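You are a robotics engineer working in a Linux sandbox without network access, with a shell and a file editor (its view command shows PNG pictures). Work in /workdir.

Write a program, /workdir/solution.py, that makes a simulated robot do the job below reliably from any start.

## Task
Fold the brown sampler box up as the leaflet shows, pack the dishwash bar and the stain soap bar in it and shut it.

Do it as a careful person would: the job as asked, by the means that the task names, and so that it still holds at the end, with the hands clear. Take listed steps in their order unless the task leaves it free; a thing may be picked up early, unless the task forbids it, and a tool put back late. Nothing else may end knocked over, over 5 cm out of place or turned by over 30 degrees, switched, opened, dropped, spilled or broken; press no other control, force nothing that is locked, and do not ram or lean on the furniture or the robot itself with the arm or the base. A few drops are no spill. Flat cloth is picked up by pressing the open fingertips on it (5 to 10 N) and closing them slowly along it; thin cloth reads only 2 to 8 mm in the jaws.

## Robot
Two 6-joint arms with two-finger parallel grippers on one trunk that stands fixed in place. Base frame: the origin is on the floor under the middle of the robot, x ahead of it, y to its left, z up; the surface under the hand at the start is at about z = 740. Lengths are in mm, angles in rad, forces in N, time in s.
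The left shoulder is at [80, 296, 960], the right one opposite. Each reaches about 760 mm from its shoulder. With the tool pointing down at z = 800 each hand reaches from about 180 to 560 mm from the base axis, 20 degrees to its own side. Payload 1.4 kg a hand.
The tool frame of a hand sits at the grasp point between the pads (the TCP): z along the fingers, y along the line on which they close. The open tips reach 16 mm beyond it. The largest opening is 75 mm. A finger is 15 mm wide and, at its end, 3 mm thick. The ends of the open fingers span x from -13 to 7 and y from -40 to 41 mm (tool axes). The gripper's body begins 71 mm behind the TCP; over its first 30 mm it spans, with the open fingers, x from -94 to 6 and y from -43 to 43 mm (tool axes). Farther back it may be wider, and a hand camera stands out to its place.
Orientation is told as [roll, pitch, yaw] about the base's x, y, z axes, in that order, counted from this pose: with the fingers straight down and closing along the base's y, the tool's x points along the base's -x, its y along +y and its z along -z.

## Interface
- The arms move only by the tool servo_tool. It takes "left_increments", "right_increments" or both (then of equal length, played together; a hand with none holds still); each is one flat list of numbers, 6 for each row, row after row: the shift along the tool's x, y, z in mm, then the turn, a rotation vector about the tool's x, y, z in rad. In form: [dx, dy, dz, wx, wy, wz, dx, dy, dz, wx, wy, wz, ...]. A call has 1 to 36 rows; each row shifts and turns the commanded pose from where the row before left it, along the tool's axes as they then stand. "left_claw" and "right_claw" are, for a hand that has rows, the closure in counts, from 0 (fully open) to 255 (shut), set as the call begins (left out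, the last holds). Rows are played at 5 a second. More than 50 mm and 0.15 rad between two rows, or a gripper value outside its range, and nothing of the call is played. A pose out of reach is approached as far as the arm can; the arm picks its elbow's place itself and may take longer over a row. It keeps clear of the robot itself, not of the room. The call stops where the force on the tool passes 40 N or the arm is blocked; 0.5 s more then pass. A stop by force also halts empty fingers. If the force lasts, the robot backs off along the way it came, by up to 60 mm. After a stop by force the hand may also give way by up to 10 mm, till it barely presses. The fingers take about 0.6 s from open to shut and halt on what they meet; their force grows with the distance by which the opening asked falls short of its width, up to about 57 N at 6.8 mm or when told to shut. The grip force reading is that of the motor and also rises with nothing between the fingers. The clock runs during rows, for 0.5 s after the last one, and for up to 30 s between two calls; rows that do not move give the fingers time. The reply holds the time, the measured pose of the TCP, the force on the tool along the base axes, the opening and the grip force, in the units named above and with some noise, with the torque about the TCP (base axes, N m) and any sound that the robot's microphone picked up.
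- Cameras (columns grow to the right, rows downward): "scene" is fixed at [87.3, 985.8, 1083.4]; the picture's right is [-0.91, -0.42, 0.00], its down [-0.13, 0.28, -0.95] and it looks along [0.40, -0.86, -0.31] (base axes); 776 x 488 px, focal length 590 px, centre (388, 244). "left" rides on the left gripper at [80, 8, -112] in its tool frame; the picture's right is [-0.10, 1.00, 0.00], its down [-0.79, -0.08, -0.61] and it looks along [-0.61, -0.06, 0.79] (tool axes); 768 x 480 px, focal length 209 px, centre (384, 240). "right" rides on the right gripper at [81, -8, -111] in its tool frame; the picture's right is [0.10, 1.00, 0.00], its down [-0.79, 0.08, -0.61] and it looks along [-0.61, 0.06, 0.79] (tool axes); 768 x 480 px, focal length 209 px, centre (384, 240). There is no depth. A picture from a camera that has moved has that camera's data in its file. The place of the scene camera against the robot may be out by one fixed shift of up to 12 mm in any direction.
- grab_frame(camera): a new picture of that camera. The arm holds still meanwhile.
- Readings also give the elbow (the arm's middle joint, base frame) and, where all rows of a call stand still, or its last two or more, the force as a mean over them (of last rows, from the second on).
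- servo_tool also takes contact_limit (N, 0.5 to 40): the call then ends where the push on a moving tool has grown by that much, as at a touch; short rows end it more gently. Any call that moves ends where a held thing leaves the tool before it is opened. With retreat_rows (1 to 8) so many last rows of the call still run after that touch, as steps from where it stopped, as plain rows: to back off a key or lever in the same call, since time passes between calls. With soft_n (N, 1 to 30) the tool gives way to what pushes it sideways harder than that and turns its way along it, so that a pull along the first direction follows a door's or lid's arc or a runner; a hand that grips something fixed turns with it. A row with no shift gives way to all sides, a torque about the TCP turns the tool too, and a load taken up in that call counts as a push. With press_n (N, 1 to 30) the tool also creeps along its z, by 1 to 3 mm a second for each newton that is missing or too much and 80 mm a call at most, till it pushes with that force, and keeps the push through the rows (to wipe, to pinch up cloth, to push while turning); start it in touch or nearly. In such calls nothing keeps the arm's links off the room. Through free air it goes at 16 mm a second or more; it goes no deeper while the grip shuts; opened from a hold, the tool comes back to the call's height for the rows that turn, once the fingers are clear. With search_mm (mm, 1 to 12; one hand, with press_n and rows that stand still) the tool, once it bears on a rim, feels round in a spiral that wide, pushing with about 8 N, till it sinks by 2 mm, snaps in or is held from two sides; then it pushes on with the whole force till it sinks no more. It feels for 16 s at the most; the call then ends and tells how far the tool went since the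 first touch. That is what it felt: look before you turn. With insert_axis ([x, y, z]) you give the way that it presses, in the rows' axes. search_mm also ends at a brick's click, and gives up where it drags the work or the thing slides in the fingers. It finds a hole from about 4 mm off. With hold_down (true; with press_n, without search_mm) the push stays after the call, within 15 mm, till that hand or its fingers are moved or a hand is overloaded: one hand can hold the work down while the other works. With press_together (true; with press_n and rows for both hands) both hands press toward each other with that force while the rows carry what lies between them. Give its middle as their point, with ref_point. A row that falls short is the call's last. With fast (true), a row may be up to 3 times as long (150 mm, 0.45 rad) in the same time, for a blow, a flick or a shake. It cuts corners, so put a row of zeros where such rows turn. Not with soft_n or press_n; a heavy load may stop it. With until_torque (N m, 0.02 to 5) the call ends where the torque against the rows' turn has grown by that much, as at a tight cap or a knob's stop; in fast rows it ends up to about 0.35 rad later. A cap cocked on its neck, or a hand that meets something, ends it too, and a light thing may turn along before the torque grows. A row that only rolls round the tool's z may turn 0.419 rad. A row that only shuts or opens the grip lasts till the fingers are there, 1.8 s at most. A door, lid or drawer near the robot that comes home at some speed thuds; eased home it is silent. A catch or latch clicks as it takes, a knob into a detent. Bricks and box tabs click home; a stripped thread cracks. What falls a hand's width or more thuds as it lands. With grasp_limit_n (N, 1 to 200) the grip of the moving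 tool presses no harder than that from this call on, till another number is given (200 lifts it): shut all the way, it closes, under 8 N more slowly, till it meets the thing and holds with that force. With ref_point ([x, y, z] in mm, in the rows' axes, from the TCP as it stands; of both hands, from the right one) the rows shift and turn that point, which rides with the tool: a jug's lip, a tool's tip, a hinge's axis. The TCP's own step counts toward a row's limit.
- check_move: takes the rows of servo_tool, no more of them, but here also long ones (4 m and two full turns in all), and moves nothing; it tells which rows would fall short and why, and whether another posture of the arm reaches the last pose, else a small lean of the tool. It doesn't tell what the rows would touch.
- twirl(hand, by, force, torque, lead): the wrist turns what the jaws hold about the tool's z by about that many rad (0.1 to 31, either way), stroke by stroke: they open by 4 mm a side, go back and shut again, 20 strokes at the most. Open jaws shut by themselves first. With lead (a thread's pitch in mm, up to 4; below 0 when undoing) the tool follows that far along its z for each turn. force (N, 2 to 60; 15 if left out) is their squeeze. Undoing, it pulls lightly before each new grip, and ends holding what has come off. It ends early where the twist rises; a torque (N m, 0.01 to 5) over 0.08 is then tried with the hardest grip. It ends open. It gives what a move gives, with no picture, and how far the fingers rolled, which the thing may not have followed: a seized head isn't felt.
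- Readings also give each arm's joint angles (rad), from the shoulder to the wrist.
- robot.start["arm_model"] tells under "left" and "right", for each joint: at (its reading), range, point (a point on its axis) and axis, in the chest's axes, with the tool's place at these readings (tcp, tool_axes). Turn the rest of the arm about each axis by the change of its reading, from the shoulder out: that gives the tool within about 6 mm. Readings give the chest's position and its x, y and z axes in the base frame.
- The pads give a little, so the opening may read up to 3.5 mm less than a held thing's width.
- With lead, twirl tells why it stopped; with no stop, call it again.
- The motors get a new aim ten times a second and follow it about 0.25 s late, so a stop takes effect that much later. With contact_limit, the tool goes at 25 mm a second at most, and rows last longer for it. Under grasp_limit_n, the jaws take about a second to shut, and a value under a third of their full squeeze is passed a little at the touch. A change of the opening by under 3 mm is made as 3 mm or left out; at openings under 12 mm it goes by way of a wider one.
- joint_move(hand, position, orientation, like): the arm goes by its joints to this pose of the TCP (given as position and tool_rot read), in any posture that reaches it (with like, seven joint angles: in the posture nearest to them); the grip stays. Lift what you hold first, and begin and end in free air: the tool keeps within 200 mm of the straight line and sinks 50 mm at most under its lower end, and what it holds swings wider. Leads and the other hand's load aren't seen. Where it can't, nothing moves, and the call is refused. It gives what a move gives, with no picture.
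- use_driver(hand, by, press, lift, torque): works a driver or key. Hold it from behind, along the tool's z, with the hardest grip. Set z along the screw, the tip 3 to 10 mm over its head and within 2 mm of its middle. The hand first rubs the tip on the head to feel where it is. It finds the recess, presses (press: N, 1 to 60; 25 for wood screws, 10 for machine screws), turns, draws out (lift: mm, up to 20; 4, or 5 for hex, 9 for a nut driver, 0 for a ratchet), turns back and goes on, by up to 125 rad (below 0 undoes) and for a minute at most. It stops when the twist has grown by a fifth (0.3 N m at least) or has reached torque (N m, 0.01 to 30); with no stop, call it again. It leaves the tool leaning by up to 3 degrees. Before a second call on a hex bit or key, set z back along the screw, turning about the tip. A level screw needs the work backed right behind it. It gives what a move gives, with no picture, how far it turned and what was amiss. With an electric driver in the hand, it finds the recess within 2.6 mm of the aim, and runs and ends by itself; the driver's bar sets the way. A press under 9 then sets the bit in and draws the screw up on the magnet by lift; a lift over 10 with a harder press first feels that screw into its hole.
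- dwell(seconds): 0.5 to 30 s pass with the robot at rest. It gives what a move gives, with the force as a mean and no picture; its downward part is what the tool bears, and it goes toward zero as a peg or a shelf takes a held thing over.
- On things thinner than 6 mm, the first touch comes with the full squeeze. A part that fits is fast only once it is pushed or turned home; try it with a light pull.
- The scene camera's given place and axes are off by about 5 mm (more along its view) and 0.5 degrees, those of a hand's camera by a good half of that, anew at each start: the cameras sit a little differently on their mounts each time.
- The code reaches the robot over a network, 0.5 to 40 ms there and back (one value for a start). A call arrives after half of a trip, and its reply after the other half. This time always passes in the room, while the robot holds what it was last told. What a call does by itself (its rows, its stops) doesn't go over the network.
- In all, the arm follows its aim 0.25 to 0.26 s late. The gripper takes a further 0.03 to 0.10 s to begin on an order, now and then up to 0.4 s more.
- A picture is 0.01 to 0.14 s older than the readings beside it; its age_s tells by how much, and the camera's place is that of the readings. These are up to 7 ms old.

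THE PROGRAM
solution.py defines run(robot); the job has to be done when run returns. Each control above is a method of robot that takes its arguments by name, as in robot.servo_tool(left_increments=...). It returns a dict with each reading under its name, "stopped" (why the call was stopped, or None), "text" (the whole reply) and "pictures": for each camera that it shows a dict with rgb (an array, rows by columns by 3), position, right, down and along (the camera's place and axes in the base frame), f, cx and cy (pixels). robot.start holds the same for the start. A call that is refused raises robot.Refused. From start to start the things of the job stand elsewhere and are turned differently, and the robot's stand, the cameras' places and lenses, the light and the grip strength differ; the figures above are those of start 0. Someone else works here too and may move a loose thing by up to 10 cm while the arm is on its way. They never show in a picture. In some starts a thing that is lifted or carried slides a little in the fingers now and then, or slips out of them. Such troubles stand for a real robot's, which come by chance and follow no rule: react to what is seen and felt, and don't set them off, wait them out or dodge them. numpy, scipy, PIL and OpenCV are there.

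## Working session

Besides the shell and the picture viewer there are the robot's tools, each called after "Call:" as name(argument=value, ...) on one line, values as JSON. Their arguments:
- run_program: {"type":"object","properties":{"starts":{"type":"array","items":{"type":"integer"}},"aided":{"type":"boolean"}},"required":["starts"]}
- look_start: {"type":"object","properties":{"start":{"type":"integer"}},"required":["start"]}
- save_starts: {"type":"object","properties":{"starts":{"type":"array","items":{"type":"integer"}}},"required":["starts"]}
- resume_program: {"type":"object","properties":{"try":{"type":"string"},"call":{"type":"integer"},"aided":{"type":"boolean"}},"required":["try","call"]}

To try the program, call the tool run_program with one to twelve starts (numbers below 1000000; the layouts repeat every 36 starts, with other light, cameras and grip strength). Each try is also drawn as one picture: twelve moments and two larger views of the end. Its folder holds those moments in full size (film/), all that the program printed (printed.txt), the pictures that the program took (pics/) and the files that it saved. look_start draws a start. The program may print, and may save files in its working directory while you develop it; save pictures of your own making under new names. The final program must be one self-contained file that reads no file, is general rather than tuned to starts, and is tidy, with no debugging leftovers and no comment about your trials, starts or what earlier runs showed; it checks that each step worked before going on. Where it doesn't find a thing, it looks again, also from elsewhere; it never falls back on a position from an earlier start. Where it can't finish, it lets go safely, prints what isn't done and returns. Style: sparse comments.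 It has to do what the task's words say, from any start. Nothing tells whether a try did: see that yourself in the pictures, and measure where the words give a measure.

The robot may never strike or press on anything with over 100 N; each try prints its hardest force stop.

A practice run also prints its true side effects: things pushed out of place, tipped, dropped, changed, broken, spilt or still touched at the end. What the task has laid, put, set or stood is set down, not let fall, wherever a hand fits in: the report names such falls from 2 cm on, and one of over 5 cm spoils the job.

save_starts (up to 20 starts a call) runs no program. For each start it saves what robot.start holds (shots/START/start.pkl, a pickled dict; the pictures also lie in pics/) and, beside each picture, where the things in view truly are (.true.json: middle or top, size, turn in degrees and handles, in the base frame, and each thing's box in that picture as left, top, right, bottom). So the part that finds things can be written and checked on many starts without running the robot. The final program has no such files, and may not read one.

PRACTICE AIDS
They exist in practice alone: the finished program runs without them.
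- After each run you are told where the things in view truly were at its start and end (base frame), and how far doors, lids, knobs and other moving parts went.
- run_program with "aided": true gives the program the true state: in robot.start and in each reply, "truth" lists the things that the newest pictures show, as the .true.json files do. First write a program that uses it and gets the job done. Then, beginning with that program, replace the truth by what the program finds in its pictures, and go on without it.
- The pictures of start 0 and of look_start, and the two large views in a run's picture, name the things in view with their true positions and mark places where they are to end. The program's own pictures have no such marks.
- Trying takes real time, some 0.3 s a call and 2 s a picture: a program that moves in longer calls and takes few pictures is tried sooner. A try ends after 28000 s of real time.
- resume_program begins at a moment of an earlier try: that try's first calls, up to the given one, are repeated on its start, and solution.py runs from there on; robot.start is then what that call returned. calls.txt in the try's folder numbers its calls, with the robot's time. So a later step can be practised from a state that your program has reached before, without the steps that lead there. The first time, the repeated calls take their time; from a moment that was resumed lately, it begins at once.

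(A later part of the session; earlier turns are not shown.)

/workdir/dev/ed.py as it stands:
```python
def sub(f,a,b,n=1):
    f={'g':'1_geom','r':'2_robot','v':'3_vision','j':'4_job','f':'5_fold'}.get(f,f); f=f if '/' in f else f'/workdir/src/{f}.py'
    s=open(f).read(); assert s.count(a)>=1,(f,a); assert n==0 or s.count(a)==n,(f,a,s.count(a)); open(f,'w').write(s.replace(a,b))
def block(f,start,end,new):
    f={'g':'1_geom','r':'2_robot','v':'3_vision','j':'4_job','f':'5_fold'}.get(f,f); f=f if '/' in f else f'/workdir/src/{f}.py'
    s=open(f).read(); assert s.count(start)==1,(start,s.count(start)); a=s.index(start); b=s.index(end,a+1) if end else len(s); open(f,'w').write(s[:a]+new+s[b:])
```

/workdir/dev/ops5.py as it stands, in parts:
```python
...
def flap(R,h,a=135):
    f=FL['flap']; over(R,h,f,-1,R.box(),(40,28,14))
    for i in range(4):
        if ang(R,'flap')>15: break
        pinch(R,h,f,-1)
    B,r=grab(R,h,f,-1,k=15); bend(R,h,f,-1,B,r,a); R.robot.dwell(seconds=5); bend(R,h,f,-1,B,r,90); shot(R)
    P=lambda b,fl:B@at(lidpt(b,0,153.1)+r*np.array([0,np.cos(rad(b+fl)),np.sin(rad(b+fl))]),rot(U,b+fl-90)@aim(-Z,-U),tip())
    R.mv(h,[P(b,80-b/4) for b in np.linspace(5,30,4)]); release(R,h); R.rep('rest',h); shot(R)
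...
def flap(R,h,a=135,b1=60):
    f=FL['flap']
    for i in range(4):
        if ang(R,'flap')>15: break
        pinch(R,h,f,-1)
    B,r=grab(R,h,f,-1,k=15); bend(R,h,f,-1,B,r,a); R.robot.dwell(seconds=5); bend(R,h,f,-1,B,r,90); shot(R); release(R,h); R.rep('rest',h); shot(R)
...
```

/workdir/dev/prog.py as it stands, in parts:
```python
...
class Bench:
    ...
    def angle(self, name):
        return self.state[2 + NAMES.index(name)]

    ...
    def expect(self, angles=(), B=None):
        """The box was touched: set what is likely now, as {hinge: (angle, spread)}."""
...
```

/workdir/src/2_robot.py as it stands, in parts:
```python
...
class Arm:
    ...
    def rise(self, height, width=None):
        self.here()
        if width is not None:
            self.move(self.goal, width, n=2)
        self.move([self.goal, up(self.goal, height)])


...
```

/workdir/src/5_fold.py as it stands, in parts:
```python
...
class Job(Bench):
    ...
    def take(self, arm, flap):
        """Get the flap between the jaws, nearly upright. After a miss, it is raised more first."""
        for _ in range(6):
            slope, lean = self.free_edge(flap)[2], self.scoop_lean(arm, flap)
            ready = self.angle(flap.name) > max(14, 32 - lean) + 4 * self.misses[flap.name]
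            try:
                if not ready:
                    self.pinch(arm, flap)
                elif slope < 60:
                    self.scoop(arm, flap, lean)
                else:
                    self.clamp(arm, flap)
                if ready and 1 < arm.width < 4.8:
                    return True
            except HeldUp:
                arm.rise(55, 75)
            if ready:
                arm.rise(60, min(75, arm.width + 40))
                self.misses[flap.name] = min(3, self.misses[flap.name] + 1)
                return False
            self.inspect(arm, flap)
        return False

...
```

```bash
cd /workdir && cat src/1_geom.py src/2_robot.py
```

```text
"""Fold the sampler box as the leaflet shows, pack the two bars in it and shut it.

Lengths are in mm and hinge angles in degrees. The box frame lies on the table under the
middle of the floor panel: u runs to the box's right side, v towards the lid.
"""
import re
from collections import Counter
from contextlib import suppress

import cv2
import numpy as np
from scipy.spatial.transform import Rotation

U, V, Z = np.eye(3)
TABLE = 740.0
HALF = 1.5


class Failed(Exception):
    pass


class HeldUp(Failed):
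    pass


# ---------------------------------------------------------------- geometry

def sin(deg):
    return np.sin(np.radians(deg))


def cos(deg):
    return np.cos(np.radians(deg))


def tan(deg):
    return np.tan(np.radians(deg))


def wrap(deg):
    return (deg + 180) % 360 - 180


def unit(v):
    return v / (np.linalg.norm(v, axis=-1, keepdims=True) + 1e-12)


def spin(w):
    x, y, z = w
    K = np.array([[0, -z, y], [z, 0, -x], [-y, x, 0]], float)
    t = np.sqrt(x * x + y * y + z * z) + 1e-9
    return np.eye(3) + np.sin(t) / t * K + 2 * (np.sin(t / 2) / t) ** 2 * K @ K


def rot(axis, deg):
    return spin(np.radians(deg) * np.asarray(axis, float))


def rotvec(R):
    return Rotation.from_matrix(R).as_rotvec()


def pose(p, R=np.eye(3)):
    T = np.eye(4)
    T[:3, :3], T[:3, 3] = R, p
    return T


def inv(T):
    return pose(-T[:3, :3].T @ T[:3, 3], T[:3, :3].T)


def apply(T, points):
    return np.asarray(points) @ T[:3, :3].T + T[:3, 3]


def shift(T, d):
    return pose(T[:3, 3] + d, T[:3, :3])


def up(T, d):
    return shift(T, Z * d)


def about(point, R):
    return pose(point - R @ point, R)


def nudge(T, twist):
    return pose(T[:3, 3] + twist[:3], spin(twist[3:]) @ T[:3, :3])


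def gap(A, B):
    return np.r_[A[:3, 3] - B[:3, 3], rotvec(A[:3, :3] @ B[:3, :3].T)]


def between(A, B, step, turn=.12, n=0):
    w, d = rotvec(A[:3, :3].T @ B[:3, :3]), B[:3, 3] - A[:3, 3]
    n = n or int(np.ceil(max(1, np.linalg.norm(d) / step, np.linalg.norm(w) / turn)))
    return [pose(A[:3, 3] + d * k / n, A[:3, :3] @ spin(w * k / n)) for k in range(1, n + 1)]


def frame(x, y, yaw):
    return pose([x, y, TABLE], rot(Z, yaw))


def down(x=-U):
    """Fingers straight down, with the camera on the side x."""
    return np.c_[x, np.cross(-Z, x), -Z]


def tip(side=0, width=0):
    return np.array([0, side * width / 2, 16.0])


def at(p, R, point=tip()):
    return pose(np.asarray(p, float) - R @ point, R)


# ---------------------------------------------------------------- the blank

def mirrored(poly):
    return [(-u, v) for u, v in poly][::-1]


def flipped(poly):
    return [(u, -v) for u, v in poly][::-1]


def symmetric(poly):
    return poly + mirrored(poly)


SIDE = [(86.5, -78.2), (145, -78.2), (145, 78.2), (86.5, 78.2)]
EAR = [(90, 78.2), (143.3, 78.2), (143.3, 118), (134.5, 138.5), (90, 138.5)]
WING = [(82, 146), (91.2, 148.5), (101.4, 154.2), (113.4, 167), (122.8, 181), (133.3, 203),
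        (133.3, 267.5), (82, 287.3)]
# name: parent, point on the hinge, way out from the hinge, outline
PANELS = {
    'floor': (None, (0, 0), V, symmetric([(86.5, -81.5), (86.5, 81.5)])),
    'right side': ('floor', (86.5, 0), U, SIDE),
    'left side': ('floor', (-86.5, 0), -U, mirrored(SIDE)),
    'right back ear': ('right side', (0, 78.2), V, EAR),
    'left back ear': ('left side', (0, 78.2), V, mirrored(EAR)),
    'right front ear': ('right side', (0, -78.2), -V, flipped(EAR)),
    'left front ear': ('left side', (0, -78.2), -V, flipped(mirrored(EAR))),
    'front wall': ('floor', (0, -81.5), -V, symmetric([(88, -139.7), (88, -81.5)])),
    'wall top': ('front wall', (0, -139.7), -V, symmetric([(85, -146.4), (85, -139.7)])),
    'inner wall': ('wall top', (0, -146.4), -V, symmetric([(81.6, -203.3), (84.5, -146.4)])),
    'back wall': ('floor', (0, 81.5), V, symmetric([(88, 81.5), (88, 139.5)])),
    'lid': ('back wall', (0, 139.5), V, symmetric([(82, 139.5), (82, 292.6)])),
    'right wing': ('lid', (82, 0), U, WING),
    'left wing': ('lid', (-82, 0), -U, mirrored(WING)),
    'lid flap': ('lid', (0, 292.6), V, symmetric([(78.5, 292.6), (66.3, 343.2)])),
}
NAMES = list(PANELS)
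PARENT = [NAMES.index(p[0] or 'floor') for p in PANELS.values()]
PIVOT = np.array([(*p[1], 0) for p in PANELS.values()], float)
AXIS = np.array([np.cross(p[2], Z) for p in PANELS.values()])
OUTLINE = [np.array([(u, v, 0) for u, v in p[3]], float) for p in PANELS.values()]


def describe_panels():
    """Half-planes that bound each panel, points along its edges, and which hinges carry it."""
    bounds = np.zeros((len(NAMES), 8, 3))
    carries = np.eye(len(NAMES))
    edges = []
    for k, poly in enumerate(OUTLINE):
        carries[k] = np.maximum(carries[k], carries[PARENT[k]])
        for i, (a, b) in enumerate(zip(poly, np.roll(poly, -1, 0))):
            normal = np.cross(unit(b - a), Z)
            bounds[k, i] = normal[0], normal[1], normal @ a
            n = int(np.linalg.norm(b - a) / 7)
            edges += [np.r_[k, a + (b - a) * (j + .5) / n, normal] for j in range(n)]
    edges = np.array(edges)
    panel, point, normal = edges[:, 0].astype(int), edges[:, 1:4], edges[:, 4:]
    cut = np.ones(len(edges), bool)
    for k in range(1, len(NAMES)):
        on_hinge = np.linalg.norm(np.cross(point - PIVOT[k], AXIS[k]), axis=1) < .1
        cut &= ~(on_hinge & ((panel == k) | (panel == PARENT[k])))
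    point[(point[:, 1] < -203) & (abs(abs(point[:, 0]) - 47) < 17), 1] -= 3
    return bounds, carries, panel, point, normal, cut


BOUNDS, CARRIES, EDGE_PANEL, EDGE_POINT, EDGE_NORMAL, EDGE_CUT = describe_panels()


def panels(state):
    """Poses of the panels for a state of x, y, yaw and the hinge angles."""
    F = [up(frame(*state[:3]), HALF)]
    for k in range(1, len(NAMES)):
        F.append(F[PARENT[k]] @ about(PIVOT[k], rot(AXIS[k], state[2 + k])))
    return np.array(F)


def first_hit(F, eye, points):
    """Share of the way from the eye to each point at which a panel is met."""
    R = F[:, :3, :3]
    e = ((eye - F[:, :3, 3])[:, None] @ R)
    d = (points - eye) @ R
    s = -e[..., 2] / (d[..., 2] + 1e-9)
    q = e + s[..., None] * d
    q[..., 2] = -1
    inside = (q @ BOUNDS.transpose(0, 2, 1) <= 0).all(2) & (s > 0)
    return np.where(inside, s, np.inf).min(0)


# ---------------------------------------------------------------- the arms

JOINTS = [0, 1, 3, 4, 5, 6]
STIFFNESS = np.array([280, 280, 280, 17, 15, 15.0])
# joint zeros, camera mount, shoulder mount
ERROR_SPREAD = np.repeat([.04, 3, .006, 4, .01], [6, 3, 3, 3, 3])
HAND = np.array([(x, y * side, z) for side in (-1, 1)
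                 for x, y, z in ((98, 12, -120), (-94, 48, -70), (0, 48, -70), (-45, 30, -175))])


class Arm:
    """One arm. Goals are true poses; the command leads them by a joint offset, which makes up
    for friction or sets a push."""

    def __init__(self, rig, name):
        self.rig, self.name = rig, name
        model = rig.reply['arm_model'][name]
        chest = pose(rig.reply['chest position'], np.array(rig.reply['chest axes']).T)
        self.home = np.array(model['at'])[JOINTS]
        self.limits = np.array(model['range'])[JOINTS].T
        self.points = apply(chest, np.array(model['point'])[JOINTS])
        self.axes = unit(np.array(model['axis'])[JOINTS] @ chest[:3, :3].T)
        self.tool = chest @ pose(model['tcp'], spin(rotvec(np.array(model['tool_axes']).T)))
        self.errors = np.zeros(18)
        self.sag = 0.0
        self.off = np.zeros(6)
        self.command = self.reading()
        self.here()

    @property
    def q(self):
        return np.array(self.rig.reply[self.name + '_joint angles'])[JOINTS]

    @property
    def width(self):
        return self.rig.reply[self.name + '_gripper_width']

    @property
    def load(self):
        return np.linalg.norm(self.rig.reply[self.name + '_force'])

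    def reading(self):
        reply = self.rig.reply
        R = Rotation.from_euler('xyz', reply[self.name + '_tool_rot']).as_matrix()
        return pose(reply[self.name + '_position'], R @ down())

    def chain(self, q):
        R, t, points, axes = np.eye(3), np.zeros(3), [], []
        for p, a, turn in zip(self.points, self.axes, q - self.home):
            points.append(R @ p + t)
            axes.append(R @ a)
            R = R @ spin(a * turn)
            t = points[-1] - R @ p
        T, axes = pose(t, R) @ self.tool, np.array(axes)
        return T, np.r_[np.cross(axes, T[:3, 3] - points).T, axes.T]

    def solve(self, T, q):
        weight = np.repeat([1, 200.0], 3)
        for _ in range(60):
            F, J = self.chain(q)
            e, J = gap(T, F) * weight, J * weight[:, None]
            if np.linalg.norm(e) < .02:
                break
            dq = np.linalg.solve(J.T @ J + 25 * np.eye(6), J.T @ e)
            q = np.clip(q + dq / max(1, abs(dq).max() / .4), *self.limits)
        return q

    def shoulder(self):
        return nudge(pose(self.points[0]), self.errors[12:]) @ pose(-self.points[0])

    def place(self, q):
        return self.shoulder() @ self.chain(q + self.errors[:6])[0]

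    def true(self, q=None):
        return up(self.place(self.q if q is None else q), self.sag)

    def joints(self, T, q):
        zeros = self.errors[:6]
        return self.solve(inv(self.shoulder()) @ up(T, -self.sag), q + zeros) - zeros

    def posture(self, T):
        d = T[:3, 3] - self.points[0]
        return self.joints(T, np.array([-np.arctan2(d[1], d[0]), .3, 1.7, 1.2, 1.57, 0]))

    def camera(self, q, mount):
        return self.place(q) @ mount @ nudge(np.eye(4), self.errors[6:12])

    def reaches(self, T, elbow):
        """In reach with the elbow bent by at least so many rad; a straight arm is unsteady."""
        q = self.posture(T)
        return q[2] > elbow and np.linalg.norm(gap(self.true(q), T) * np.repeat([1, 200], 3)) < 1.5

    def fits(self, T):
        return self.reaches(T, .6) and apply(T, HAND)[:, 0].min() > 165

    def easy(self, T):
        """A quick test of reach for an upright tool."""
        d = T[:2, 3] - self.points[0, :2]
        wrist = wrap(np.degrees(np.arctan2(-T[1, 0], -T[0, 0]) - np.arctan2(d[1], d[0])))
        return T[0, 3] > 235 and np.linalg.norm(d) < 462 and abs(wrist) < 110

    def lag(self):
        return self.solve(self.command, self.q) - self.q

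    def here(self):
        self.goal = self.true()

    def plan(self, goals, push=None, point=tip(), off=0, step=30, turn=.12, n=0, hold=0):
        poses, last = [], self.goal
        for T in goals if isinstance(goals, list) else [goals]:
            poses += between(last, T, step, turn, n)
            last = T
        qs = [self.joints(self.goal, self.q)]
        for T in poses:
            qs.append(self.joints(T, qs[-1]))
        before, self.off = self.solve(self.command, self.q) - qs[0], np.zeros(6) + off
        if push is not None:
            T, J = self.chain(qs[-1])
            self.off += J.T @ np.r_[push, np.cross(T[:3, :3] @ point, push)] / 1000 / STIFFNESS
        path = [self.command]
        for k in range(1, len(qs)):
            q = qs[k] + before + (self.off - before) * k / len(poses)
            q = np.clip(q, self.limits[0] + .02, self.limits[1] - .02)
            path += between(path[-1], self.chain(q)[0], 45, .14)
        self.goal = last
        return path[1:] + path[-1:] * hold

    def move(self, goals, width=None, grip=200, **how):
        """Follow the goals; width sets the opening and grip limits the squeeze."""
        extra = {}
        if width is not None:
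            extra = {self.name + '_claw': int(round(255 * (1 - np.clip(width, 0, 75) / 75))),
                     'grasp_limit_n': grip}
        self.rig.play({self: self.plan(goals, **how)}, **extra)

    def stay(self, **how):
        self.move(self.goal, off=self.off, **how)

    def settle(self, times=1):
        for _ in range(times):
            e = gap(self.goal, self.true())
            if self.load < 22 and (np.linalg.norm(e[:3]) > .8 or np.linalg.norm(e[3:]) > .008):
                self.move(self.goal, off=self.lag())

    def travel(self, T, width=None, settle=1):
        """Rise, cross over by the joints with the fingertips above everything, and sink."""
        ends = [up(P, max(0, TABLE + self.rig.clear - apply(P, tip())[2])) for P in (self.goal, T)]
        qa, qb = self.joints(ends[0], self.q), self.posture(ends[1])
        n = int(np.ceil(max(1, *abs(qb - qa) / .35)))
        way = [self.true(qa + (qb - qa) * k / n) for k in range(n + 1)]
        if ends[0][2, 3] == self.goal[2, 3]:
            way.pop(0)
        if ends[1][2, 3] > T[2, 3]:
            way += between(ends[1], T, 22)
        self.move(way, width, step=42, hold=int(not settle))
        self.settle(settle)

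    def approach(self, T, over, width):
        """Come down on T from a halt so far above it, where the joints' lag is taken up."""
        self.travel(up(T, over), width)
        self.move(T, off=self.off, step=15)
        self.settle()

    def bear(self, newtons):
        self.here()
        self.move(self.goal, push=-newtons * Z, n=2)

    def press(self, T, newtons, width):
        self.travel(up(T, 8), width)
        self.move(up(T, -2), step=5)
        self.bear(newtons)

    def rise(self, height, width=None):
        self.here()
        if width is not None:
            self.move(self.goal, width, n=2)
        self.move([self.goal, up(self.goal, height)])


class Rig:
    def __init__(self, robot):
        self.robot, self.reply = robot, robot.start
        self.left, self.right = Arm(self, 'left'), Arm(self, 'right')
        self.clear = 110
        self.clicks = 0

    def play(self, paths, **extra):
        """Play the paths together. If the jaws lose touch with something or a row falls short,
        the rest is still played."""
        arms = (self.left, self.right)
        n = max(map(len, paths.values()))
        paths = {arm: path + path[-1:] * (n - len(path)) for arm, path in paths.items()}
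        rows = {}
        for arm, path in paths.items():
            rows[arm.name + '_increments'] = flat = []
            for T in path[:36]:
                step = inv(arm.command) @ T
                flat += [float(x) for x in (*step[:3, 3], *rotvec(step[:3, :3]))]
                arm.command = T
        self.reply = self.robot.servo_tool(**rows, **extra)
        stopped, done = self.reply['stopped'], 36
        slip = re.search(r'row (\d+).*held thing', stopped or '')
        short = re.search(r'row (\d+).*short by', self.reply['text'])
        self.clicks += self.reply['text'].count('click')
        if slip:
            done = min(int(slip[1]), n) - 1
            paths = {arm: paths.get(arm, [arm.command] * n) for arm in arms}
        elif short:
            done = int(short[1])
        for arm in arms if stopped else paths if short else ():
            arm.command = arm.reading()
            if not slip and (stopped or done >= n):
                arm.off = np.zeros(6)
                arm.here()
        if stopped and not slip:
            raise HeldUp('an arm was held up')
        if done < n:
            self.play({arm: between(arm.command, path[done], 45, .14) + path[done + 1:]
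                       for arm, path in paths.items()})

    def dwell(self, seconds):
        self.reply = self.robot.dwell(seconds=seconds)

    def picture(self, arm):
        return self.robot.grab_frame(camera=arm.name)['pictures'][arm.name]
```

```bash
cd /workdir && cat dev/tail.py dev/m1.py dev/make.sh dev/brief.sh dev/last.sh; ls; ls dev | head -80
```

```text
# ================================================================ development harness
import resource, pickle, sys, time, traceback, types
np.set_printoptions(precision=1, suppress=True, linewidth=250)
LONG = {n: n for n in NAMES}
LONG.update({'right wing': 'right lid wing', 'left wing': 'left lid wing'})
SHORT = 'RS LS RB LB RF LF FW TOP IN BK LID RW LW FL'.split()


TRACE = []


class Proxy:
    def __init__(s, robot):
        s.r, s.start, s.calls, s.truth, s.t, s.npic = robot, robot.start, 0, {}, 0, 0
        s.note(robot.start)

    def note(s, r):
        t = r.get('truth') or []
        s.truth.update({k['name'].replace('brown sampler box', '').strip(): k for k in (t['things'] if isinstance(t, dict) else t)})
        s.t = r.get('time_s', s.t)
        if 'held thing' in (r.get('stopped') or ''): print('  slip', where())
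        elif r.get('stopped'):
            print('  STOP', s.calls, r['stopped'][11:90].replace('the force on the tool passed its limit', 'F'), where())
            print('  F l stop', r['stopped'], 'before', s.prev, 'after', [np.round(r[h + '_force']) for h in ('left', 'right')], np.round(r['left_joint angles'], 2).tolist(), np.round(r['right_joint angles'], 2).tolist())
        elif 'short by' in r.get('text', ''): print('  SHORT', s.calls, where(), [l[:90] for l in r['text'].split('\n') if 'short by' in l])
        for h in ('left', 'right'):
            if h + '_force' in r and np.linalg.norm(r[h + '_force']) > 29: print('  F', h[0], np.round(r[h + '_force']), where())
        if 'left_force' in r: s.prev = [np.round(r[h + '_force']) for h in ('left', 'right')]
        if TRACE and where().split(':')[0].split('>')[-1] in TRACE: print('   ', s.calls, where(), *[(np.round(r[h + '_force']), r[h + '_gripper_width']) for h in TRACE[-1]])
        if 'heard' in r.get('text', ''): print('  ', r['text'][r['text'].index('heard'):].split('\n')[0], where())
        return r

    def servo_tool(s, **k): s.calls += 1; return s.note(s.r.servo_tool(**k))
    def dwell(s, **k): s.calls += 1; return s.note(s.r.dwell(**k))
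    def grab_frame(s, **k): s.calls += 1; s.npic += 1; return s.note(s.r.grab_frame(**k))

    def state(s):
        if '' not in s.truth: return None
        b = s.truth['']
        return np.r_[b['centre'][:2], b['yaw'], [s.truth.get(LONG[n], {}).get('now', 0) for n in NAMES[1:]]]


def where():
    fs = [f for f in traceback.extract_stack() if f.filename.endswith(('solution.py', 'prog.py')) and f.name not in ('where', 'note', 'servo_tool', 'play', 'move', 'run', 'inner', 'main', 'look_', 'stay', 'dev_run', 'attempt', '<lambda>', 'look', 'snap', '_', 'inspect', 'look_over', 'look_at_front', 'settle', 'travel', 'step_', '<listcomp>', 'approach')]
    return '>'.join(f.name for f in fs[-2:]) + f':{fs[-1].lineno}' if fs else ''


def gauge(job):
    return getattr(job, 'G', np.eye(4))


def true_state(job):
    s = job.rig.robot.state()
    if s is None: return None
    B = gauge(job) @ frame(*s[:3])
    return np.r_[B[:2, 3], np.degrees(np.arctan2(B[1, 0], B[0, 0])), s[3:]]


def slim(v):
    return dict(arm=v.arm.name, camera=v.expected(), q=v.q, errors=v.arm.errors.copy(), call=v.call)


def hook(cls, name):
    def deco(f):
        old = getattr(cls, name)
        def inner(*a, **k): return f(old, *a, **k)
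        setattr(cls, name, inner)
    return deco


LOG = []
USE_TRUTH = False


@hook(View, '__init__')
def _(old, self, arm, picture):
    old(self, arm, picture); self.call = arm.rig.robot.calls


View.__getstate__ = lambda s: {k: v for k, v in s.__dict__.items() if not (isinstance(v, np.ndarray) and v.size > 1000)}
Bench.__getstate__ = lambda s: {**s.__dict__, 'first_views': []}
Rig.__getstate__ = lambda s: {**s.__dict__, 'robot': None, 'reply': {k: v for k, v in s.reply.items() if k != 'pictures'}}


@hook(Bench, 'study')
def _(old, job, arm, poses):
    n = len(job.sightings); old(job, arm, poses); s = job.rig.robot.state()
    if s is not None: job.G = job.B @ inv(frame(*s[:3]))
    print(f'study {arm.name[0]} t{job.rig.robot.t:.0f}', len(job.sightings) - n, '/', len(poses), 'chi', max([0] + [int((lambda d: d @ I @ d)(gap(frame(*job.places[e]) @ loc, a.camera(q, m)))) for a, q, m, e, loc, I in job.sightings]), job.state[:3], '' if s is None else s[:3])


@hook(Bench, 'chart')
def _(old, job):
    old(job); print('edge', job.edge, 'true', apply(inv(gauge(job)), [job.edge, 150, 740])[0].round()); cv2.imwrite('room.png', np.clip(job.room * 4, 0, 255).astype('u1'))


@hook(Bench, 'touch')
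def _(old, job, arm, *a):
    old(job, arm, *a); print('sag', arm.name[0], round(arm.sag, 1))


@hook(Bench, 'seek_bar')
def _(old, job, name):
    p = old(job, name); t = job.rig.robot.truth.get(name)
    e = t and np.r_[p[:2] - apply(gauge(job), t['centre'])[:2], wrap(2 * (p[2] - t['yaw'] - np.degrees(gauge(job)[1, 0]))) / 2]
    print('bar', name[:4], p, 'err', e, 'c', job.rig.robot.calls); return p


@hook(Bench, 'fit')
def _(old, job, views, reach, case):
    quality, state, case = old(job, views, reach, case); t = true_state(job); prior, spread = job.prior.copy(), job.spread.copy()
    LOG.append(dict(kind='fit', views=[slim(v) for v in views], truth=t, state=state.copy(), prior=prior, spread=spread, reach=reach, where=where(), quality=quality))
    txt = f'L{len(LOG) - 1} c{job.rig.robot.calls} t{job.rig.robot.t:.0f} {where().split(":")[0].split(">")[-1]} q{quality:.2f} {np.round(state[:3]).astype(int)} '
    if t is None:
        txt += ' '.join(f'{n}{a:.0f}' for n, a, sp in zip(SHORT, state[3:], spread[3:]) if sp != 3)
    else:
        e = state - t; e[2] = wrap(e[2])
        txt += f'e{e[:3]} ' + ' '.join(f'{n}{a:.0f}({d:+.0f})' for n, a, d, sp in zip(SHORT, t[3:], e[3:], spread[3:]) if sp != 3 or abs(d) > 5)
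    PENDING.append((job.rig.robot.calls, quality, txt))
    return quality, state, case


PENDING = []


def flush_fits():
    for c in sorted({p[0] for p in PENDING}):
        ps = sorted(p for p in PENDING if p[0] == c)
        print(ps[-1][2], *[f'/{p[1]:.2f}' for p in ps[-2::-1]])
    PENDING.clear()


def mark(job, tag):
    p = job.rig.robot
    print(f'MARK {tag} c{p.calls} t{p.t:.0f} pics{p.npic} real{time.time() - T0:.0f} cpu{time.process_time():.0f} mem{resource.getrusage(0).ru_maxrss // 1024}')
    pickle.dump((p.calls, p.t, p.truth, job), open(f'mark_{tag}.pkl', 'wb'))


def dev_run(robot, main, resume=None):
    global T0
    mod = types.ModuleType(__name__); mod.__dict__.update(globals()); sys.modules[__name__] = mod
    T0 = time.time(); sys.stdout = open('out.txt', 'w', buffering=1); p = Proxy(robot)
    if resume:
        START = pickle.load(open('/workdir/shots/0/start.pkl', 'rb'))
        p.calls, p.t, truth, job = pickle.load(open(f'/workdir/runs/{resume}.pkl', 'rb')); p.truth = {**truth, **p.truth}; job.rig.robot = p
        job.__dict__ = {**Job(Proxy(types.SimpleNamespace(start=START))).__dict__, **job.__dict__}; job.packed = dict(job.packed)
    else:
        job = Job(p)
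    try:
        main(job)
    except Exception:
        print(traceback.format_exc()[-500:] if not isinstance(sys.exc_info()[1], Failed) else f'GAVE UP {sys.exc_info()[1]}')
    finally:
        mark(job, 'end'); pickle.dump(LOG, open('log.pkl', 'wb'))


@hook(Bench, 'look')
def _(old, job, *a, **k):
    try:
        r = old(job, *a, **k)
    finally:
        flush_fits()
    p = job.rig.robot
    pickle.dump((p.calls, p.t, p.truth, job), open(f'mark_c{p.calls}.pkl', 'wb')); return r


@hook(Job, 'pack_bar')
def _(old, job, place, u):
    r = old(job, place, u); print('pack', place, u, r); return r


@hook(Job, 'let_go')
def _(old, job):
    e = sys.exc_info()
    if e[1]: print('FAILED', e[1], '>'.join(f'{f.name}:{f.lineno}' for f in traceback.extract_tb(e[2])[1:] if f.name not in ('inner', 'move', 'play', '_')))
    old(job)


@hook(Job, 'feel_hinge')
def _(old, job, arm, flap):
    r = old(job, arm, flap); t = true_state(job)
    print(f'  felt r{r:.0f} w{arm.width}', '' if t is None else apply(inv(frame(*t[:3])) @ job.B, flap.hinge)[:2] - flap.hinge[:2]); return r


def chain_(job, first='prepare', last='push_back'):
    names = 'prepare tidy_bars fold_sides fold_ears fold_front fold_lid pack shut push_back'.split()
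    for n in names[names.index(first):names.index(last) + 1]:
        job.attempt(getattr(job, n)); mark(job, n)
    if last == 'push_back':
        job.let_go(); s = job.rig.robot.state()
        if s is not None: print('END', ' '.join(f'{n}{a:.0f}' for n, a in zip(SHORT, s[3:])))


PEEK = {}


@hook(Rig, 'play')
def _(old, rig, *a, **k):
    try:
        old(rig, *a, **k)
    finally:
        w = where()
        if PEEK and w.split(':')[0].split('>')[-1] in PEEK['in']:
            p = rig.robot; t0 = {n: id(v) for n, v in p.truth.items()}
            for cam in PEEK.get('cams', ['scene']): p.grab_frame(camera=cam)
            s = p.state()
            print('   P', p.calls, w.split('>')[-1], np.round(s[:3]), *[f"{n}{s[3 + SHORT.index(n)]:.0f}{'?' * (t0.get(LONG[NAMES[1 + SHORT.index(n)]]) == id(p.truth.get(LONG[NAMES[1 + SHORT.index(n)]])))}" for n in PEEK['show'].split()], *[(np.round(rig.reply[h + '_force']), rig.reply[h + '_gripper_width']) for h in PEEK.get('arms', [])])


def run(robot): dev_run(robot, chain_)
cd /workdir; cat src/[0-9]_*.py > dev/prog.py
if [ -n "$1" ]; then cat dev/prog.py dev/tail.py dev/$1.py > solution.py; python3 -c "import ast;ast.parse(open('solution.py').read())"; fi
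# usage: brief.sh [run prefix] [width]: only what went amiss, at most 14 lines a run
n=${1:-$(ls /workdir/runs | tail -1 | cut -c1-3)}
sh /workdir/dev/last.sh $n ${2:-120} | python3 -c "
import sys,re,collections
k=0; seen=collections.Counter(); looks=collections.Counter()
for l in sys.stdin:
    l=l.rstrip()
    if l.startswith('=='): k=0; seen.clear(); looks.clear(); print(l); continue
    m=re.match(r'L\d+ c\d+ t\d+ (\S+) q(\S+) \[.*?\] (e\[(.*?)\])?',l)
    if m:
        looks[m[1]]+=1
        e=[abs(float(x)) for x in (m[4] or '0').split()]
        if float(m[2])>.86 and max(e)<5.5: continue
    elif l.startswith('MARK end'): print(l[5:].split(' real')[0], {a:b for a,b in looks.items() if b>dict(fold_side=4,fold_ear=12,take=5,fold_front=4,fold_wing=4,look_inside=3,shut=2,fold_lid_flap=2,raise_back=2,look_over=2,bring=2).get(a,3)}); continue
    elif re.match(r' *(slip|felt|heard|sag|edge|MARK|bar |study|F [lr]|pack.*True)',l) and not 'thud' in l: continue
    l=re.sub(r'row \d+ \((\w)\w+ hand\): F at (\d+) N \(the reading\w*',r'\1 \2N',l); l=re.sub(r'hand out of reach, approached as far as the arm can: ','',l)
    key=re.sub(r'\d+','',l)[:40]; seen[key]+=1
    if not re.match('END|GAVE',l):
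        if seen[key]>2: continue
        k+=1
        if k>14: continue
    print(l)
"
# usage: last.sh [run prefix] [width] [grep -v pattern]
n=${1:-$(ls /workdir/runs | tail -1 | cut -c1-3)}
for d in $([ -d /workdir/runs/$n ] && echo /workdir/runs/$n || echo /workdir/runs/$n*); do echo "== $(basename $d)"; sed 's/\.0,/,/g; s/\.0\]/]/g; s/  */ /g; s/\[ /[/g; s/\. / /g; s/\.\]/]/g' $d/out.txt | grep -v '^ *[~^]*$' | grep -v "${3:-xxxx}" | cut -c1-${2:-170}; done
dev
pics
runs
shots
solution.py
src
start0
S.pkl
__pycache__
avg.py
bartest.py
brief.sh
cal.pkl
cal1.py
cal2.py
cal3.py
call.sh
col.py
ctl.py
design.py
dry.py
ed.py
geo.py
grip.py
grip2.py
hyp.py
last.sh
lay.py
ld.py
leaf.png
m.sh
m1.py
make.sh
map.py
mj.py
mock.py
model.py
ops.py
ops2.py
ops3.py
ops4.py
ops5.py
par13.pkl
pic.py
prog.py
prog_049.py
prog_054.py
prog_057.py
prog_058.py
reach.py
rect.py
refit.py
rob.py
sheet0.png
sheet1.png
sheet2.png
st2.py
stiff.py
t1.py
t2.py
t3.py
t4.py
t5.py
tab.py
tail.py
try_mock.py
v.png
vis.py
```

```bash
cd /workdir && python3 - <<'E'
import sys; sys.path.insert(0,'dev')
from ed import *
sub('src/5_fold.py', """                arm.rise(60, min(75, arm.width + 40))
                self.misses""", """                self.expect({flap.name: (self.angle(flap.name) + 10, 25)})
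                arm.rise(60, min(75, arm.width + 40))
                self.misses""")
E
sh dev/make.sh m1; cat src/3_vision.py
```

```text
# ---------------------------------------------------------------- seeing

CELL = 4.0
GRID = np.stack(np.meshgrid(np.arange(0, 900, CELL), np.arange(-600, 860, CELL), [TABLE],
                            indexing='ij'), -1)[:, :, 0]
CAMERA_SPREAD = np.repeat([1.0, .004], 3)
TABLE_TINT = -.04, .01


def sample(image, xy):
    xy = xy.astype('f4')
    return cv2.remap(image, xy[..., 0], xy[..., 1], cv2.INTER_LINEAR)


def ramp(x, zero, one):
    return np.clip((x - zero) / (one - zero), 0, 1).astype('f4')


class View:
    """A hand camera's picture, sorted by colour into card, table and the rest."""

    def __init__(self, arm, picture):
        self.arm, self.q = arm, arm.q
        self.f, self.centre = picture['f'], np.array([picture['cx'], picture['cy']]) - .5
        axes = np.array([picture[k] for k in ('right', 'down', 'along')]).T
        self.mount = inv(arm.chain(self.q)[0]) @ pose(picture['position'], spin(rotvec(axes)))
        self.camera = self.expected()
        raw = picture['rgb'].astype('f4')
        rgb = cv2.GaussianBlur(raw, (0, 0), 1)
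        self.light = rgb.sum(2) + 40
        self.redness = cv2.GaussianBlur(raw[..., 0] - raw[..., 1], (0, 0), .6)
        chroma = -np.diff(rgb, axis=2) / self.light[..., None]
        near = GRID[80:140, 50:310]
        tints, lights = self.lookup(chroma, near), self.lookup(self.light, near)
        bright = lights > .6 * np.percentile(lights, 80)
        tints, self.table_light = tints[bright], np.median(lights[bright])
        tints = np.vstack([tints[tints[:, 0] < 0], [TABLE_TINT] * 20])
        tint = np.median(tints[tints[:, 0] <= np.percentile(tints[:, 0], 70)], 0)
        self.chroma = chroma - tint.astype('f4')
        red, yellow, light = *self.chroma.transpose(2, 0, 1), self.light / self.table_light
        self.card = ramp(red, .05, .068) * ramp(abs(yellow - .065), .08, .06) * (light > .25)
        self.table = ramp(abs(red), .032, .018) * ramp(abs(yellow), .04, .025) * (light > .45)
        other = (1 - self.card - self.table) * (light > .6)
        self.vote = self.card - self.table - .3 * other
        grey = raw.sum(2) + 40
        closed = cv2.morphologyEx(grey, cv2.MORPH_CLOSE, np.ones((5, 5)))
        dark = (1 - grey / closed) * cv2.dilate(self.card, np.ones((5, 5)))
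        self.cuts = cv2.GaussianBlur(dark, (0, 0), .9)

    def expected(self):
        return self.arm.camera(self.q, self.mount)

    def pixels(self, points):
        P = apply(inv(self.camera), points)
        xy = P[..., :2] / np.maximum(P[..., 2:], 1e-3) * self.f + self.centre
        return np.clip(xy, -9999, 9999)

    def lookup(self, image, points):
        return sample(image, self.pixels(points))

    def cover(self, polygons):
        """Mask of the pixels that the convex polygons cover."""
        mask, to_camera = np.zeros(self.vote.shape, 'u1'), inv(self.camera)
        for poly in polygons:
            P = apply(to_camera, poly)
            if P[:, 2].min() < 20:
                kept = []
                for a, b in zip(P, np.roll(P, -1, 0)):
                    kept += [a] * int(a[2] >= 20)
                    if (a[2] < 20) != (b[2] < 20):
                        kept.append(a + (b - a) * (20 - a[2]) / (b[2] - a[2]))
                P = np.array(kept)
            if len(P):
                xy = P[:, :2] / P[:, 2:] * self.f + self.centre
                cv2.fillConvexPoly(mask, np.round(xy * 8).astype('i4'), 1, shift=3)
        return mask

    def silhouette(self, F):
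        return self.cover([apply(T, poly) for T, poly in zip(F, OUTLINE)])

    def edges(self, F):
        """The edge points in sight: index, place, direction, and how squarely the cut is seen."""
        R, eye = F[EDGE_PANEL, :3, :3], self.camera[:3, 3]
        P = (R @ EDGE_POINT[..., None])[..., 0] + F[EDGE_PANEL, :3, 3]
        normal = (R @ EDGE_NORMAL[..., None])[..., 0]
        xy, reach = self.pixels(P), np.linalg.norm(P - eye, axis=1)
        k = np.flatnonzero((abs(xy - self.centre) < self.centre - 3).all(1))
        k = k[first_hit(F, eye, P[k]) > 1 - 3 / reach[k]]
        along = np.cross(R[k, :, 2], normal[k])
        across = unit(np.cross(along, P[k] - eye))
        facing = abs((across * R[k, :, 2]).sum(1)) * (((eye - P[k]) * normal[k]).sum(1) > 0)
        return k, P[k], along, across, facing * EDGE_CUT[k]

    def score(self, F):
        _, P, along, _, facing = self.edges(F)
        total = cv2.sumElems(self.vote * self.silhouette(F))[0]
        P, along = P[facing > .35], along[facing > .35]
        if len(P):
            xy = self.pixels(P[:, None] + along[:, None] * np.linspace(-3, 3, 5)[:, None])
            length = np.linalg.norm(xy[:, -1] - xy[:, 0], axis=1)
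            total += 40 * length @ (np.minimum(sample(self.cuts, xy).mean(1), .2) - .04)
        return total

    def match(self, F, radius):
        """Pair outline and cut edges with the picture: index, place, pixel normal, miss, weight."""
        k, P, along, across, facing = self.edges(F)
        eye = self.camera[:3, 3]
        free = [np.isinf(first_hit(F, eye, P + across * d)) for d in (3.5, -3.5)]
        is_cut, is_rim = facing > .5, free[0] != free[1]
        across = across * np.where(free[1], -1, 1)[:, None]
        normal = F[EDGE_PANEL[k], :3, 2]
        P = P + normal * (HALF * np.sign((normal * across).sum(1)) * ~is_cut)[:, None]
        keep = is_cut | is_rim
        k, P, along, across, is_cut = k[keep], P[keep], along[keep], across[keep], is_cut[keep]
        if not len(k):
            return k, P, np.zeros((0, 2)), np.zeros(0), np.zeros(0)
        xy = self.pixels(P)
        t = self.pixels(P + along) - xy
        n = unit(t[:, ::-1] * [1, -1])
        n *= np.sign(((self.pixels(P + across) - xy) * n).sum(1))[:, None]
        steps = np.arange(-radius - 3, radius + 3.1, .5)
        line = xy[:, None] + steps[:, None] * n[:, None]

        def profile(image):
            return sum(sample(image, line + d * t[:, None]) for d in (-3, -1.5, 0, 1.5, 3)) / 5

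        red, cuts = profile(self.redness), profile(self.cuts)[:, 6:-6]
        both = profile(self.card)[:, :-12] * profile(self.table)[:, 12:]
        rim = (red[:, 4:-8] - red[:, 8:-4]) / (.09 * self.table_light) * (both > .3)
        strength, steps = np.where(is_cut[:, None], cuts * 4, rim), steps[6:-6]
        best = np.argmax(strength * np.exp(-.5 * (steps / radius) ** 2), 1).clip(1, len(steps) - 2)
        a, b, c = (strength[np.arange(len(k)), best + d] for d in (-1, 0, 1))
        miss = steps[best] + .25 * np.clip((a - c) / np.minimum(a - 2 * b + c, -1e-6), -2, 2)
        return k, P, n, miss, (b > .22) * np.minimum(1, np.linalg.norm(t, axis=1) * 2)

    def slopes(self, P, n):
        """Change of the pixel along n for each mm that the point moves."""
        Q = apply(inv(self.camera), P)
        g = np.c_[n, -(n * Q[:, :2]).sum(1) / Q[:, 2]] * self.f / Q[:, 2:]
        return g @ self.camera[:3, :3].T


def refine(views, state, prior, spread, radii, slack=CAMERA_SPREAD):
    """Fit the state and the cameras to the edges. Gives the state and the fit's information."""
    m = len(state)
    weights = np.r_[spread, np.tile(slack, len(views))] ** -2.0
    for radius in radii:
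        F, rows, misses, trust = panels(state), [], [], []
        axes = (F[:, :3, :3] @ AXIS[..., None])[..., 0]
        pivots = (F[:, :3, :3] @ PIVOT[..., None])[..., 0] + F[:, :3, 3]
        axes[0] = Z
        for i, view in enumerate(views):
            k, P, n, miss, weight = view.match(F, radius)
            g, J = view.slopes(P, n), np.zeros((len(k), len(weights)))
            turning = np.cross(P, g) @ axes.T + g @ np.cross(pivots, axes).T
            J[:, :m] = np.c_[g[:, :2], np.radians(turning * CARRIES[EDGE_PANEL[k]])]
            J[:, m + 6 * i:m + 6 * i + 6] = -np.c_[g, np.cross(P - view.camera[:3, 3], g)]
            rows.append(J)
            misses.append(miss)
            trust.append(weight)
            view.inliers = weight @ (abs(miss) < 1)
        J, miss, trust = np.vstack(rows), np.concatenate(misses), np.concatenate(trust)
        drift = np.concatenate([state - prior] + [gap(v.camera, v.expected()) for v in views])
        step, scale = np.zeros(len(weights)), radius / 3
        for _ in range(4):
            w = trust / (1 + ((miss - J @ step) / scale) ** 2) / scale ** 2
            information = J.T @ (J * w[:, None]) + np.diag(weights)
            step = np.linalg.solve(information, J.T @ (w * miss) - weights * drift)
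        state = state + step[:m]
        for view, twist in zip(views, step[m:].reshape(-1, 6)):
            view.camera = nudge(view.camera, twist)
    return state, information


def slide(views, maps, shape, centre, yaws, reach):
    """Slide and turn a shape over the table till it covers the most of what the maps show."""
    half, best = 105, (-np.inf, None)
    far = np.linalg.norm(GRID[..., :2] - centre, axis=2) > reach
    for yaw in yaws:
        polygons, total = shape(np.r_[centre, yaw]), 0
        for view, seen in zip(views, maps):
            eye, stamp = view.camera[:3, 3], np.zeros((2 * half + 1,) * 2, 'u1')
            for P in polygons:
                P = eye + (P - eye) * (TABLE - eye[2]) / np.minimum(P[:, 2:] - eye[2], -10)
                cells = np.round(((P[:, 1::-1] - centre[::-1]) / CELL + half) * 8).astype('i4')
                cv2.fillConvexPoly(stamp, cv2.convexHull(cells), 1, shift=3)
            total += cv2.filter2D(seen, -1, stamp.astype('f4'), borderType=cv2.BORDER_CONSTANT)
        total[far] = -np.inf
        cell = np.unravel_index(np.argmax(total), total.shape)
        if total[cell] > best[0]:
            best = total[cell], np.r_[GRID[cell][:2], wrap(yaw)]
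    return best[1]


def locate(views, state, turns, reach):
    def shape(place):
        return [apply(T, poly) for T, poly in zip(panels(np.r_[place, state[3:]]), OUTLINE)]

    maps = [view.lookup(view.vote, GRID) for view in views]
    return np.r_[slide(views, maps, shape, state[:2], state[2] + turns, reach), state[3:]]


def scan(views, state, prior, spread):
    """Try each doubtful hinge through its range."""
    state = state.copy()
    for k in 3 + np.flatnonzero(spread[3:] > 4):
        angles = np.arange(max(-25, prior[k] - 2.5 * spread[k]), min(150, prior[k] + 2.5 * spread[k]), 3)
        scores = []
        for state[k] in angles:
            F = panels(state)
            scores.append(sum(view.score(F) for view in views))
        state[k] = angles[np.argmax(scores - 30 * ((angles - prior[k]) / spread[k]) ** 2)]
    return state


def agreement(view, state):
    """Overlap between the card that is seen near the box and the card that should be seen."""
    mask = view.silhouette(panels(state))
    around = cv2.dilate(mask, np.ones((31, 31)))
    hit = (view.card * mask).sum()
    return hit / ((view.card * around).sum() + (view.table * mask).sum() + 500)


def calibrate(arms, sightings, places):
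    """Fit the arms' errors to where their cameras were found to be against the flat blank.
    Gives the worst misfit that is left."""
    weights = np.r_[ERROR_SPREAD, ERROR_SPREAD, np.tile([99, 99, 99], len(places))] ** -2.0
    for _ in range(6):
        H, misfits = np.diag(weights), []
        b = -weights * np.concatenate([arm.errors for arm in arms] + [np.zeros(3)] * len(places))
        for arm, q, mount, epoch, local, information in sightings:
            C = arm.camera(q, mount)
            T, joints = arm.chain(q + arm.errors[:6])
            joints[:3] += np.cross(joints[3:].T, (inv(arm.shoulder()) @ C - T)[:3, 3]).T
            shoulder = np.eye(6)
            shoulder[:3, 3:] = np.cross(np.eye(3), C[:3, 3] - arm.points[0]).T
            J, i, j = np.zeros((6, len(weights))), 18 * arms.index(arm), 36 + 3 * epoch
            J[:, i:i + 18] = np.c_[joints, np.kron(np.eye(2), C[:3, :3]), shoulder]
            B = frame(*places[epoch])
            J[:2, j:j + 2] = -np.eye(2)
            J[:, j + 2] = -np.radians(np.r_[np.cross(Z, (C - B)[:3, 3]), Z])
            miss = gap(B @ local, C)
            misfits.append(miss @ information @ miss)
            W = information / np.sqrt(1 + misfits[-1] / 12)
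            H += J.T @ W @ J
            b += J.T @ W @ miss
        step = np.linalg.solve(H, b)
        for i, arm in enumerate(arms):
            arm.errors = arm.errors + step[18 * i:18 * i + 18]
        places += step[36:].reshape(-1, 3)
    for arm in arms:
        arm.here()
    return max(misfits)


def sight_flat(view, state):
    """Where the camera stands against the flat blank, and how well that is known."""
    fixed, loose = np.full(len(state), 1e-3), np.repeat([25, .1], 3)
    _, information = refine([view], state, state, fixed, (20, 14, 10, 7, 5, 3, 2.5, 2.5), loose)
    doubt = np.linalg.inv(information[-6:, -6:]) + np.diag(np.repeat([.6, .003], 3) ** 2)
    return inv(frame(*state[:3])) @ view.camera, np.linalg.inv(doubt)


BAR = np.array([(x, y, z) for x in (-44, 44) for y in (-26, 26) for z in (0, 18)], float)
BAR_HUES = {'dishwash bar': 127, 'stain soap bar': -100}
BARS = list(BAR_HUES)


def find_bar(views, name, allowed):
    """Place (x, y, yaw) of the green or the blue bar within the allowed cells, or None."""
    colour, maps = 0, []
    for view in views:
        red, yellow = view.chroma.transpose(2, 0, 1)
        hue, strength = np.degrees(np.arctan2(yellow, red)), np.hypot(red, yellow)
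        mask = (abs(wrap(hue - BAR_HUES[name])) < 28) & (strength > .05)
        mask = (mask & (view.light > .25 * view.table_light)).astype('f4')
        colour += view.lookup(mask, GRID + 12 * Z) * allowed
        odd = (1 - view.card) * ramp(np.linalg.norm(view.chroma, axis=2), .02, .04)
        light = view.lookup(view.light, GRID)
        usual = cv2.medianBlur(np.clip(light / 4, 0, 255).astype('u1'), 41) * 4.0
        odd = view.lookup(np.maximum(mask, odd * (view.light > .45 * view.table_light)), GRID)
        odd = np.maximum(odd, ramp(light - usual * 1.15, 0, 40))
        maps.append((2 * odd - 1 + 3 * view.lookup(mask, GRID)) * (light > 0))
    amount = cv2.boxFilter(colour / len(views), -1, (21, 21), normalize=False)
    if amount.max() < 20:
        return None
    centre = GRID[amount > .9 * amount.max()].mean(0)[:2]
    for yaws, reach in ((np.arange(0, 180, 10), 45), (np.arange(-8, 9, 2), 9)):
        place = slide(views, maps, lambda p: [apply(frame(*p), BAR)], centre[:2],
                      yaws + centre[2:].sum(), reach)
        centre = place
    return place
```

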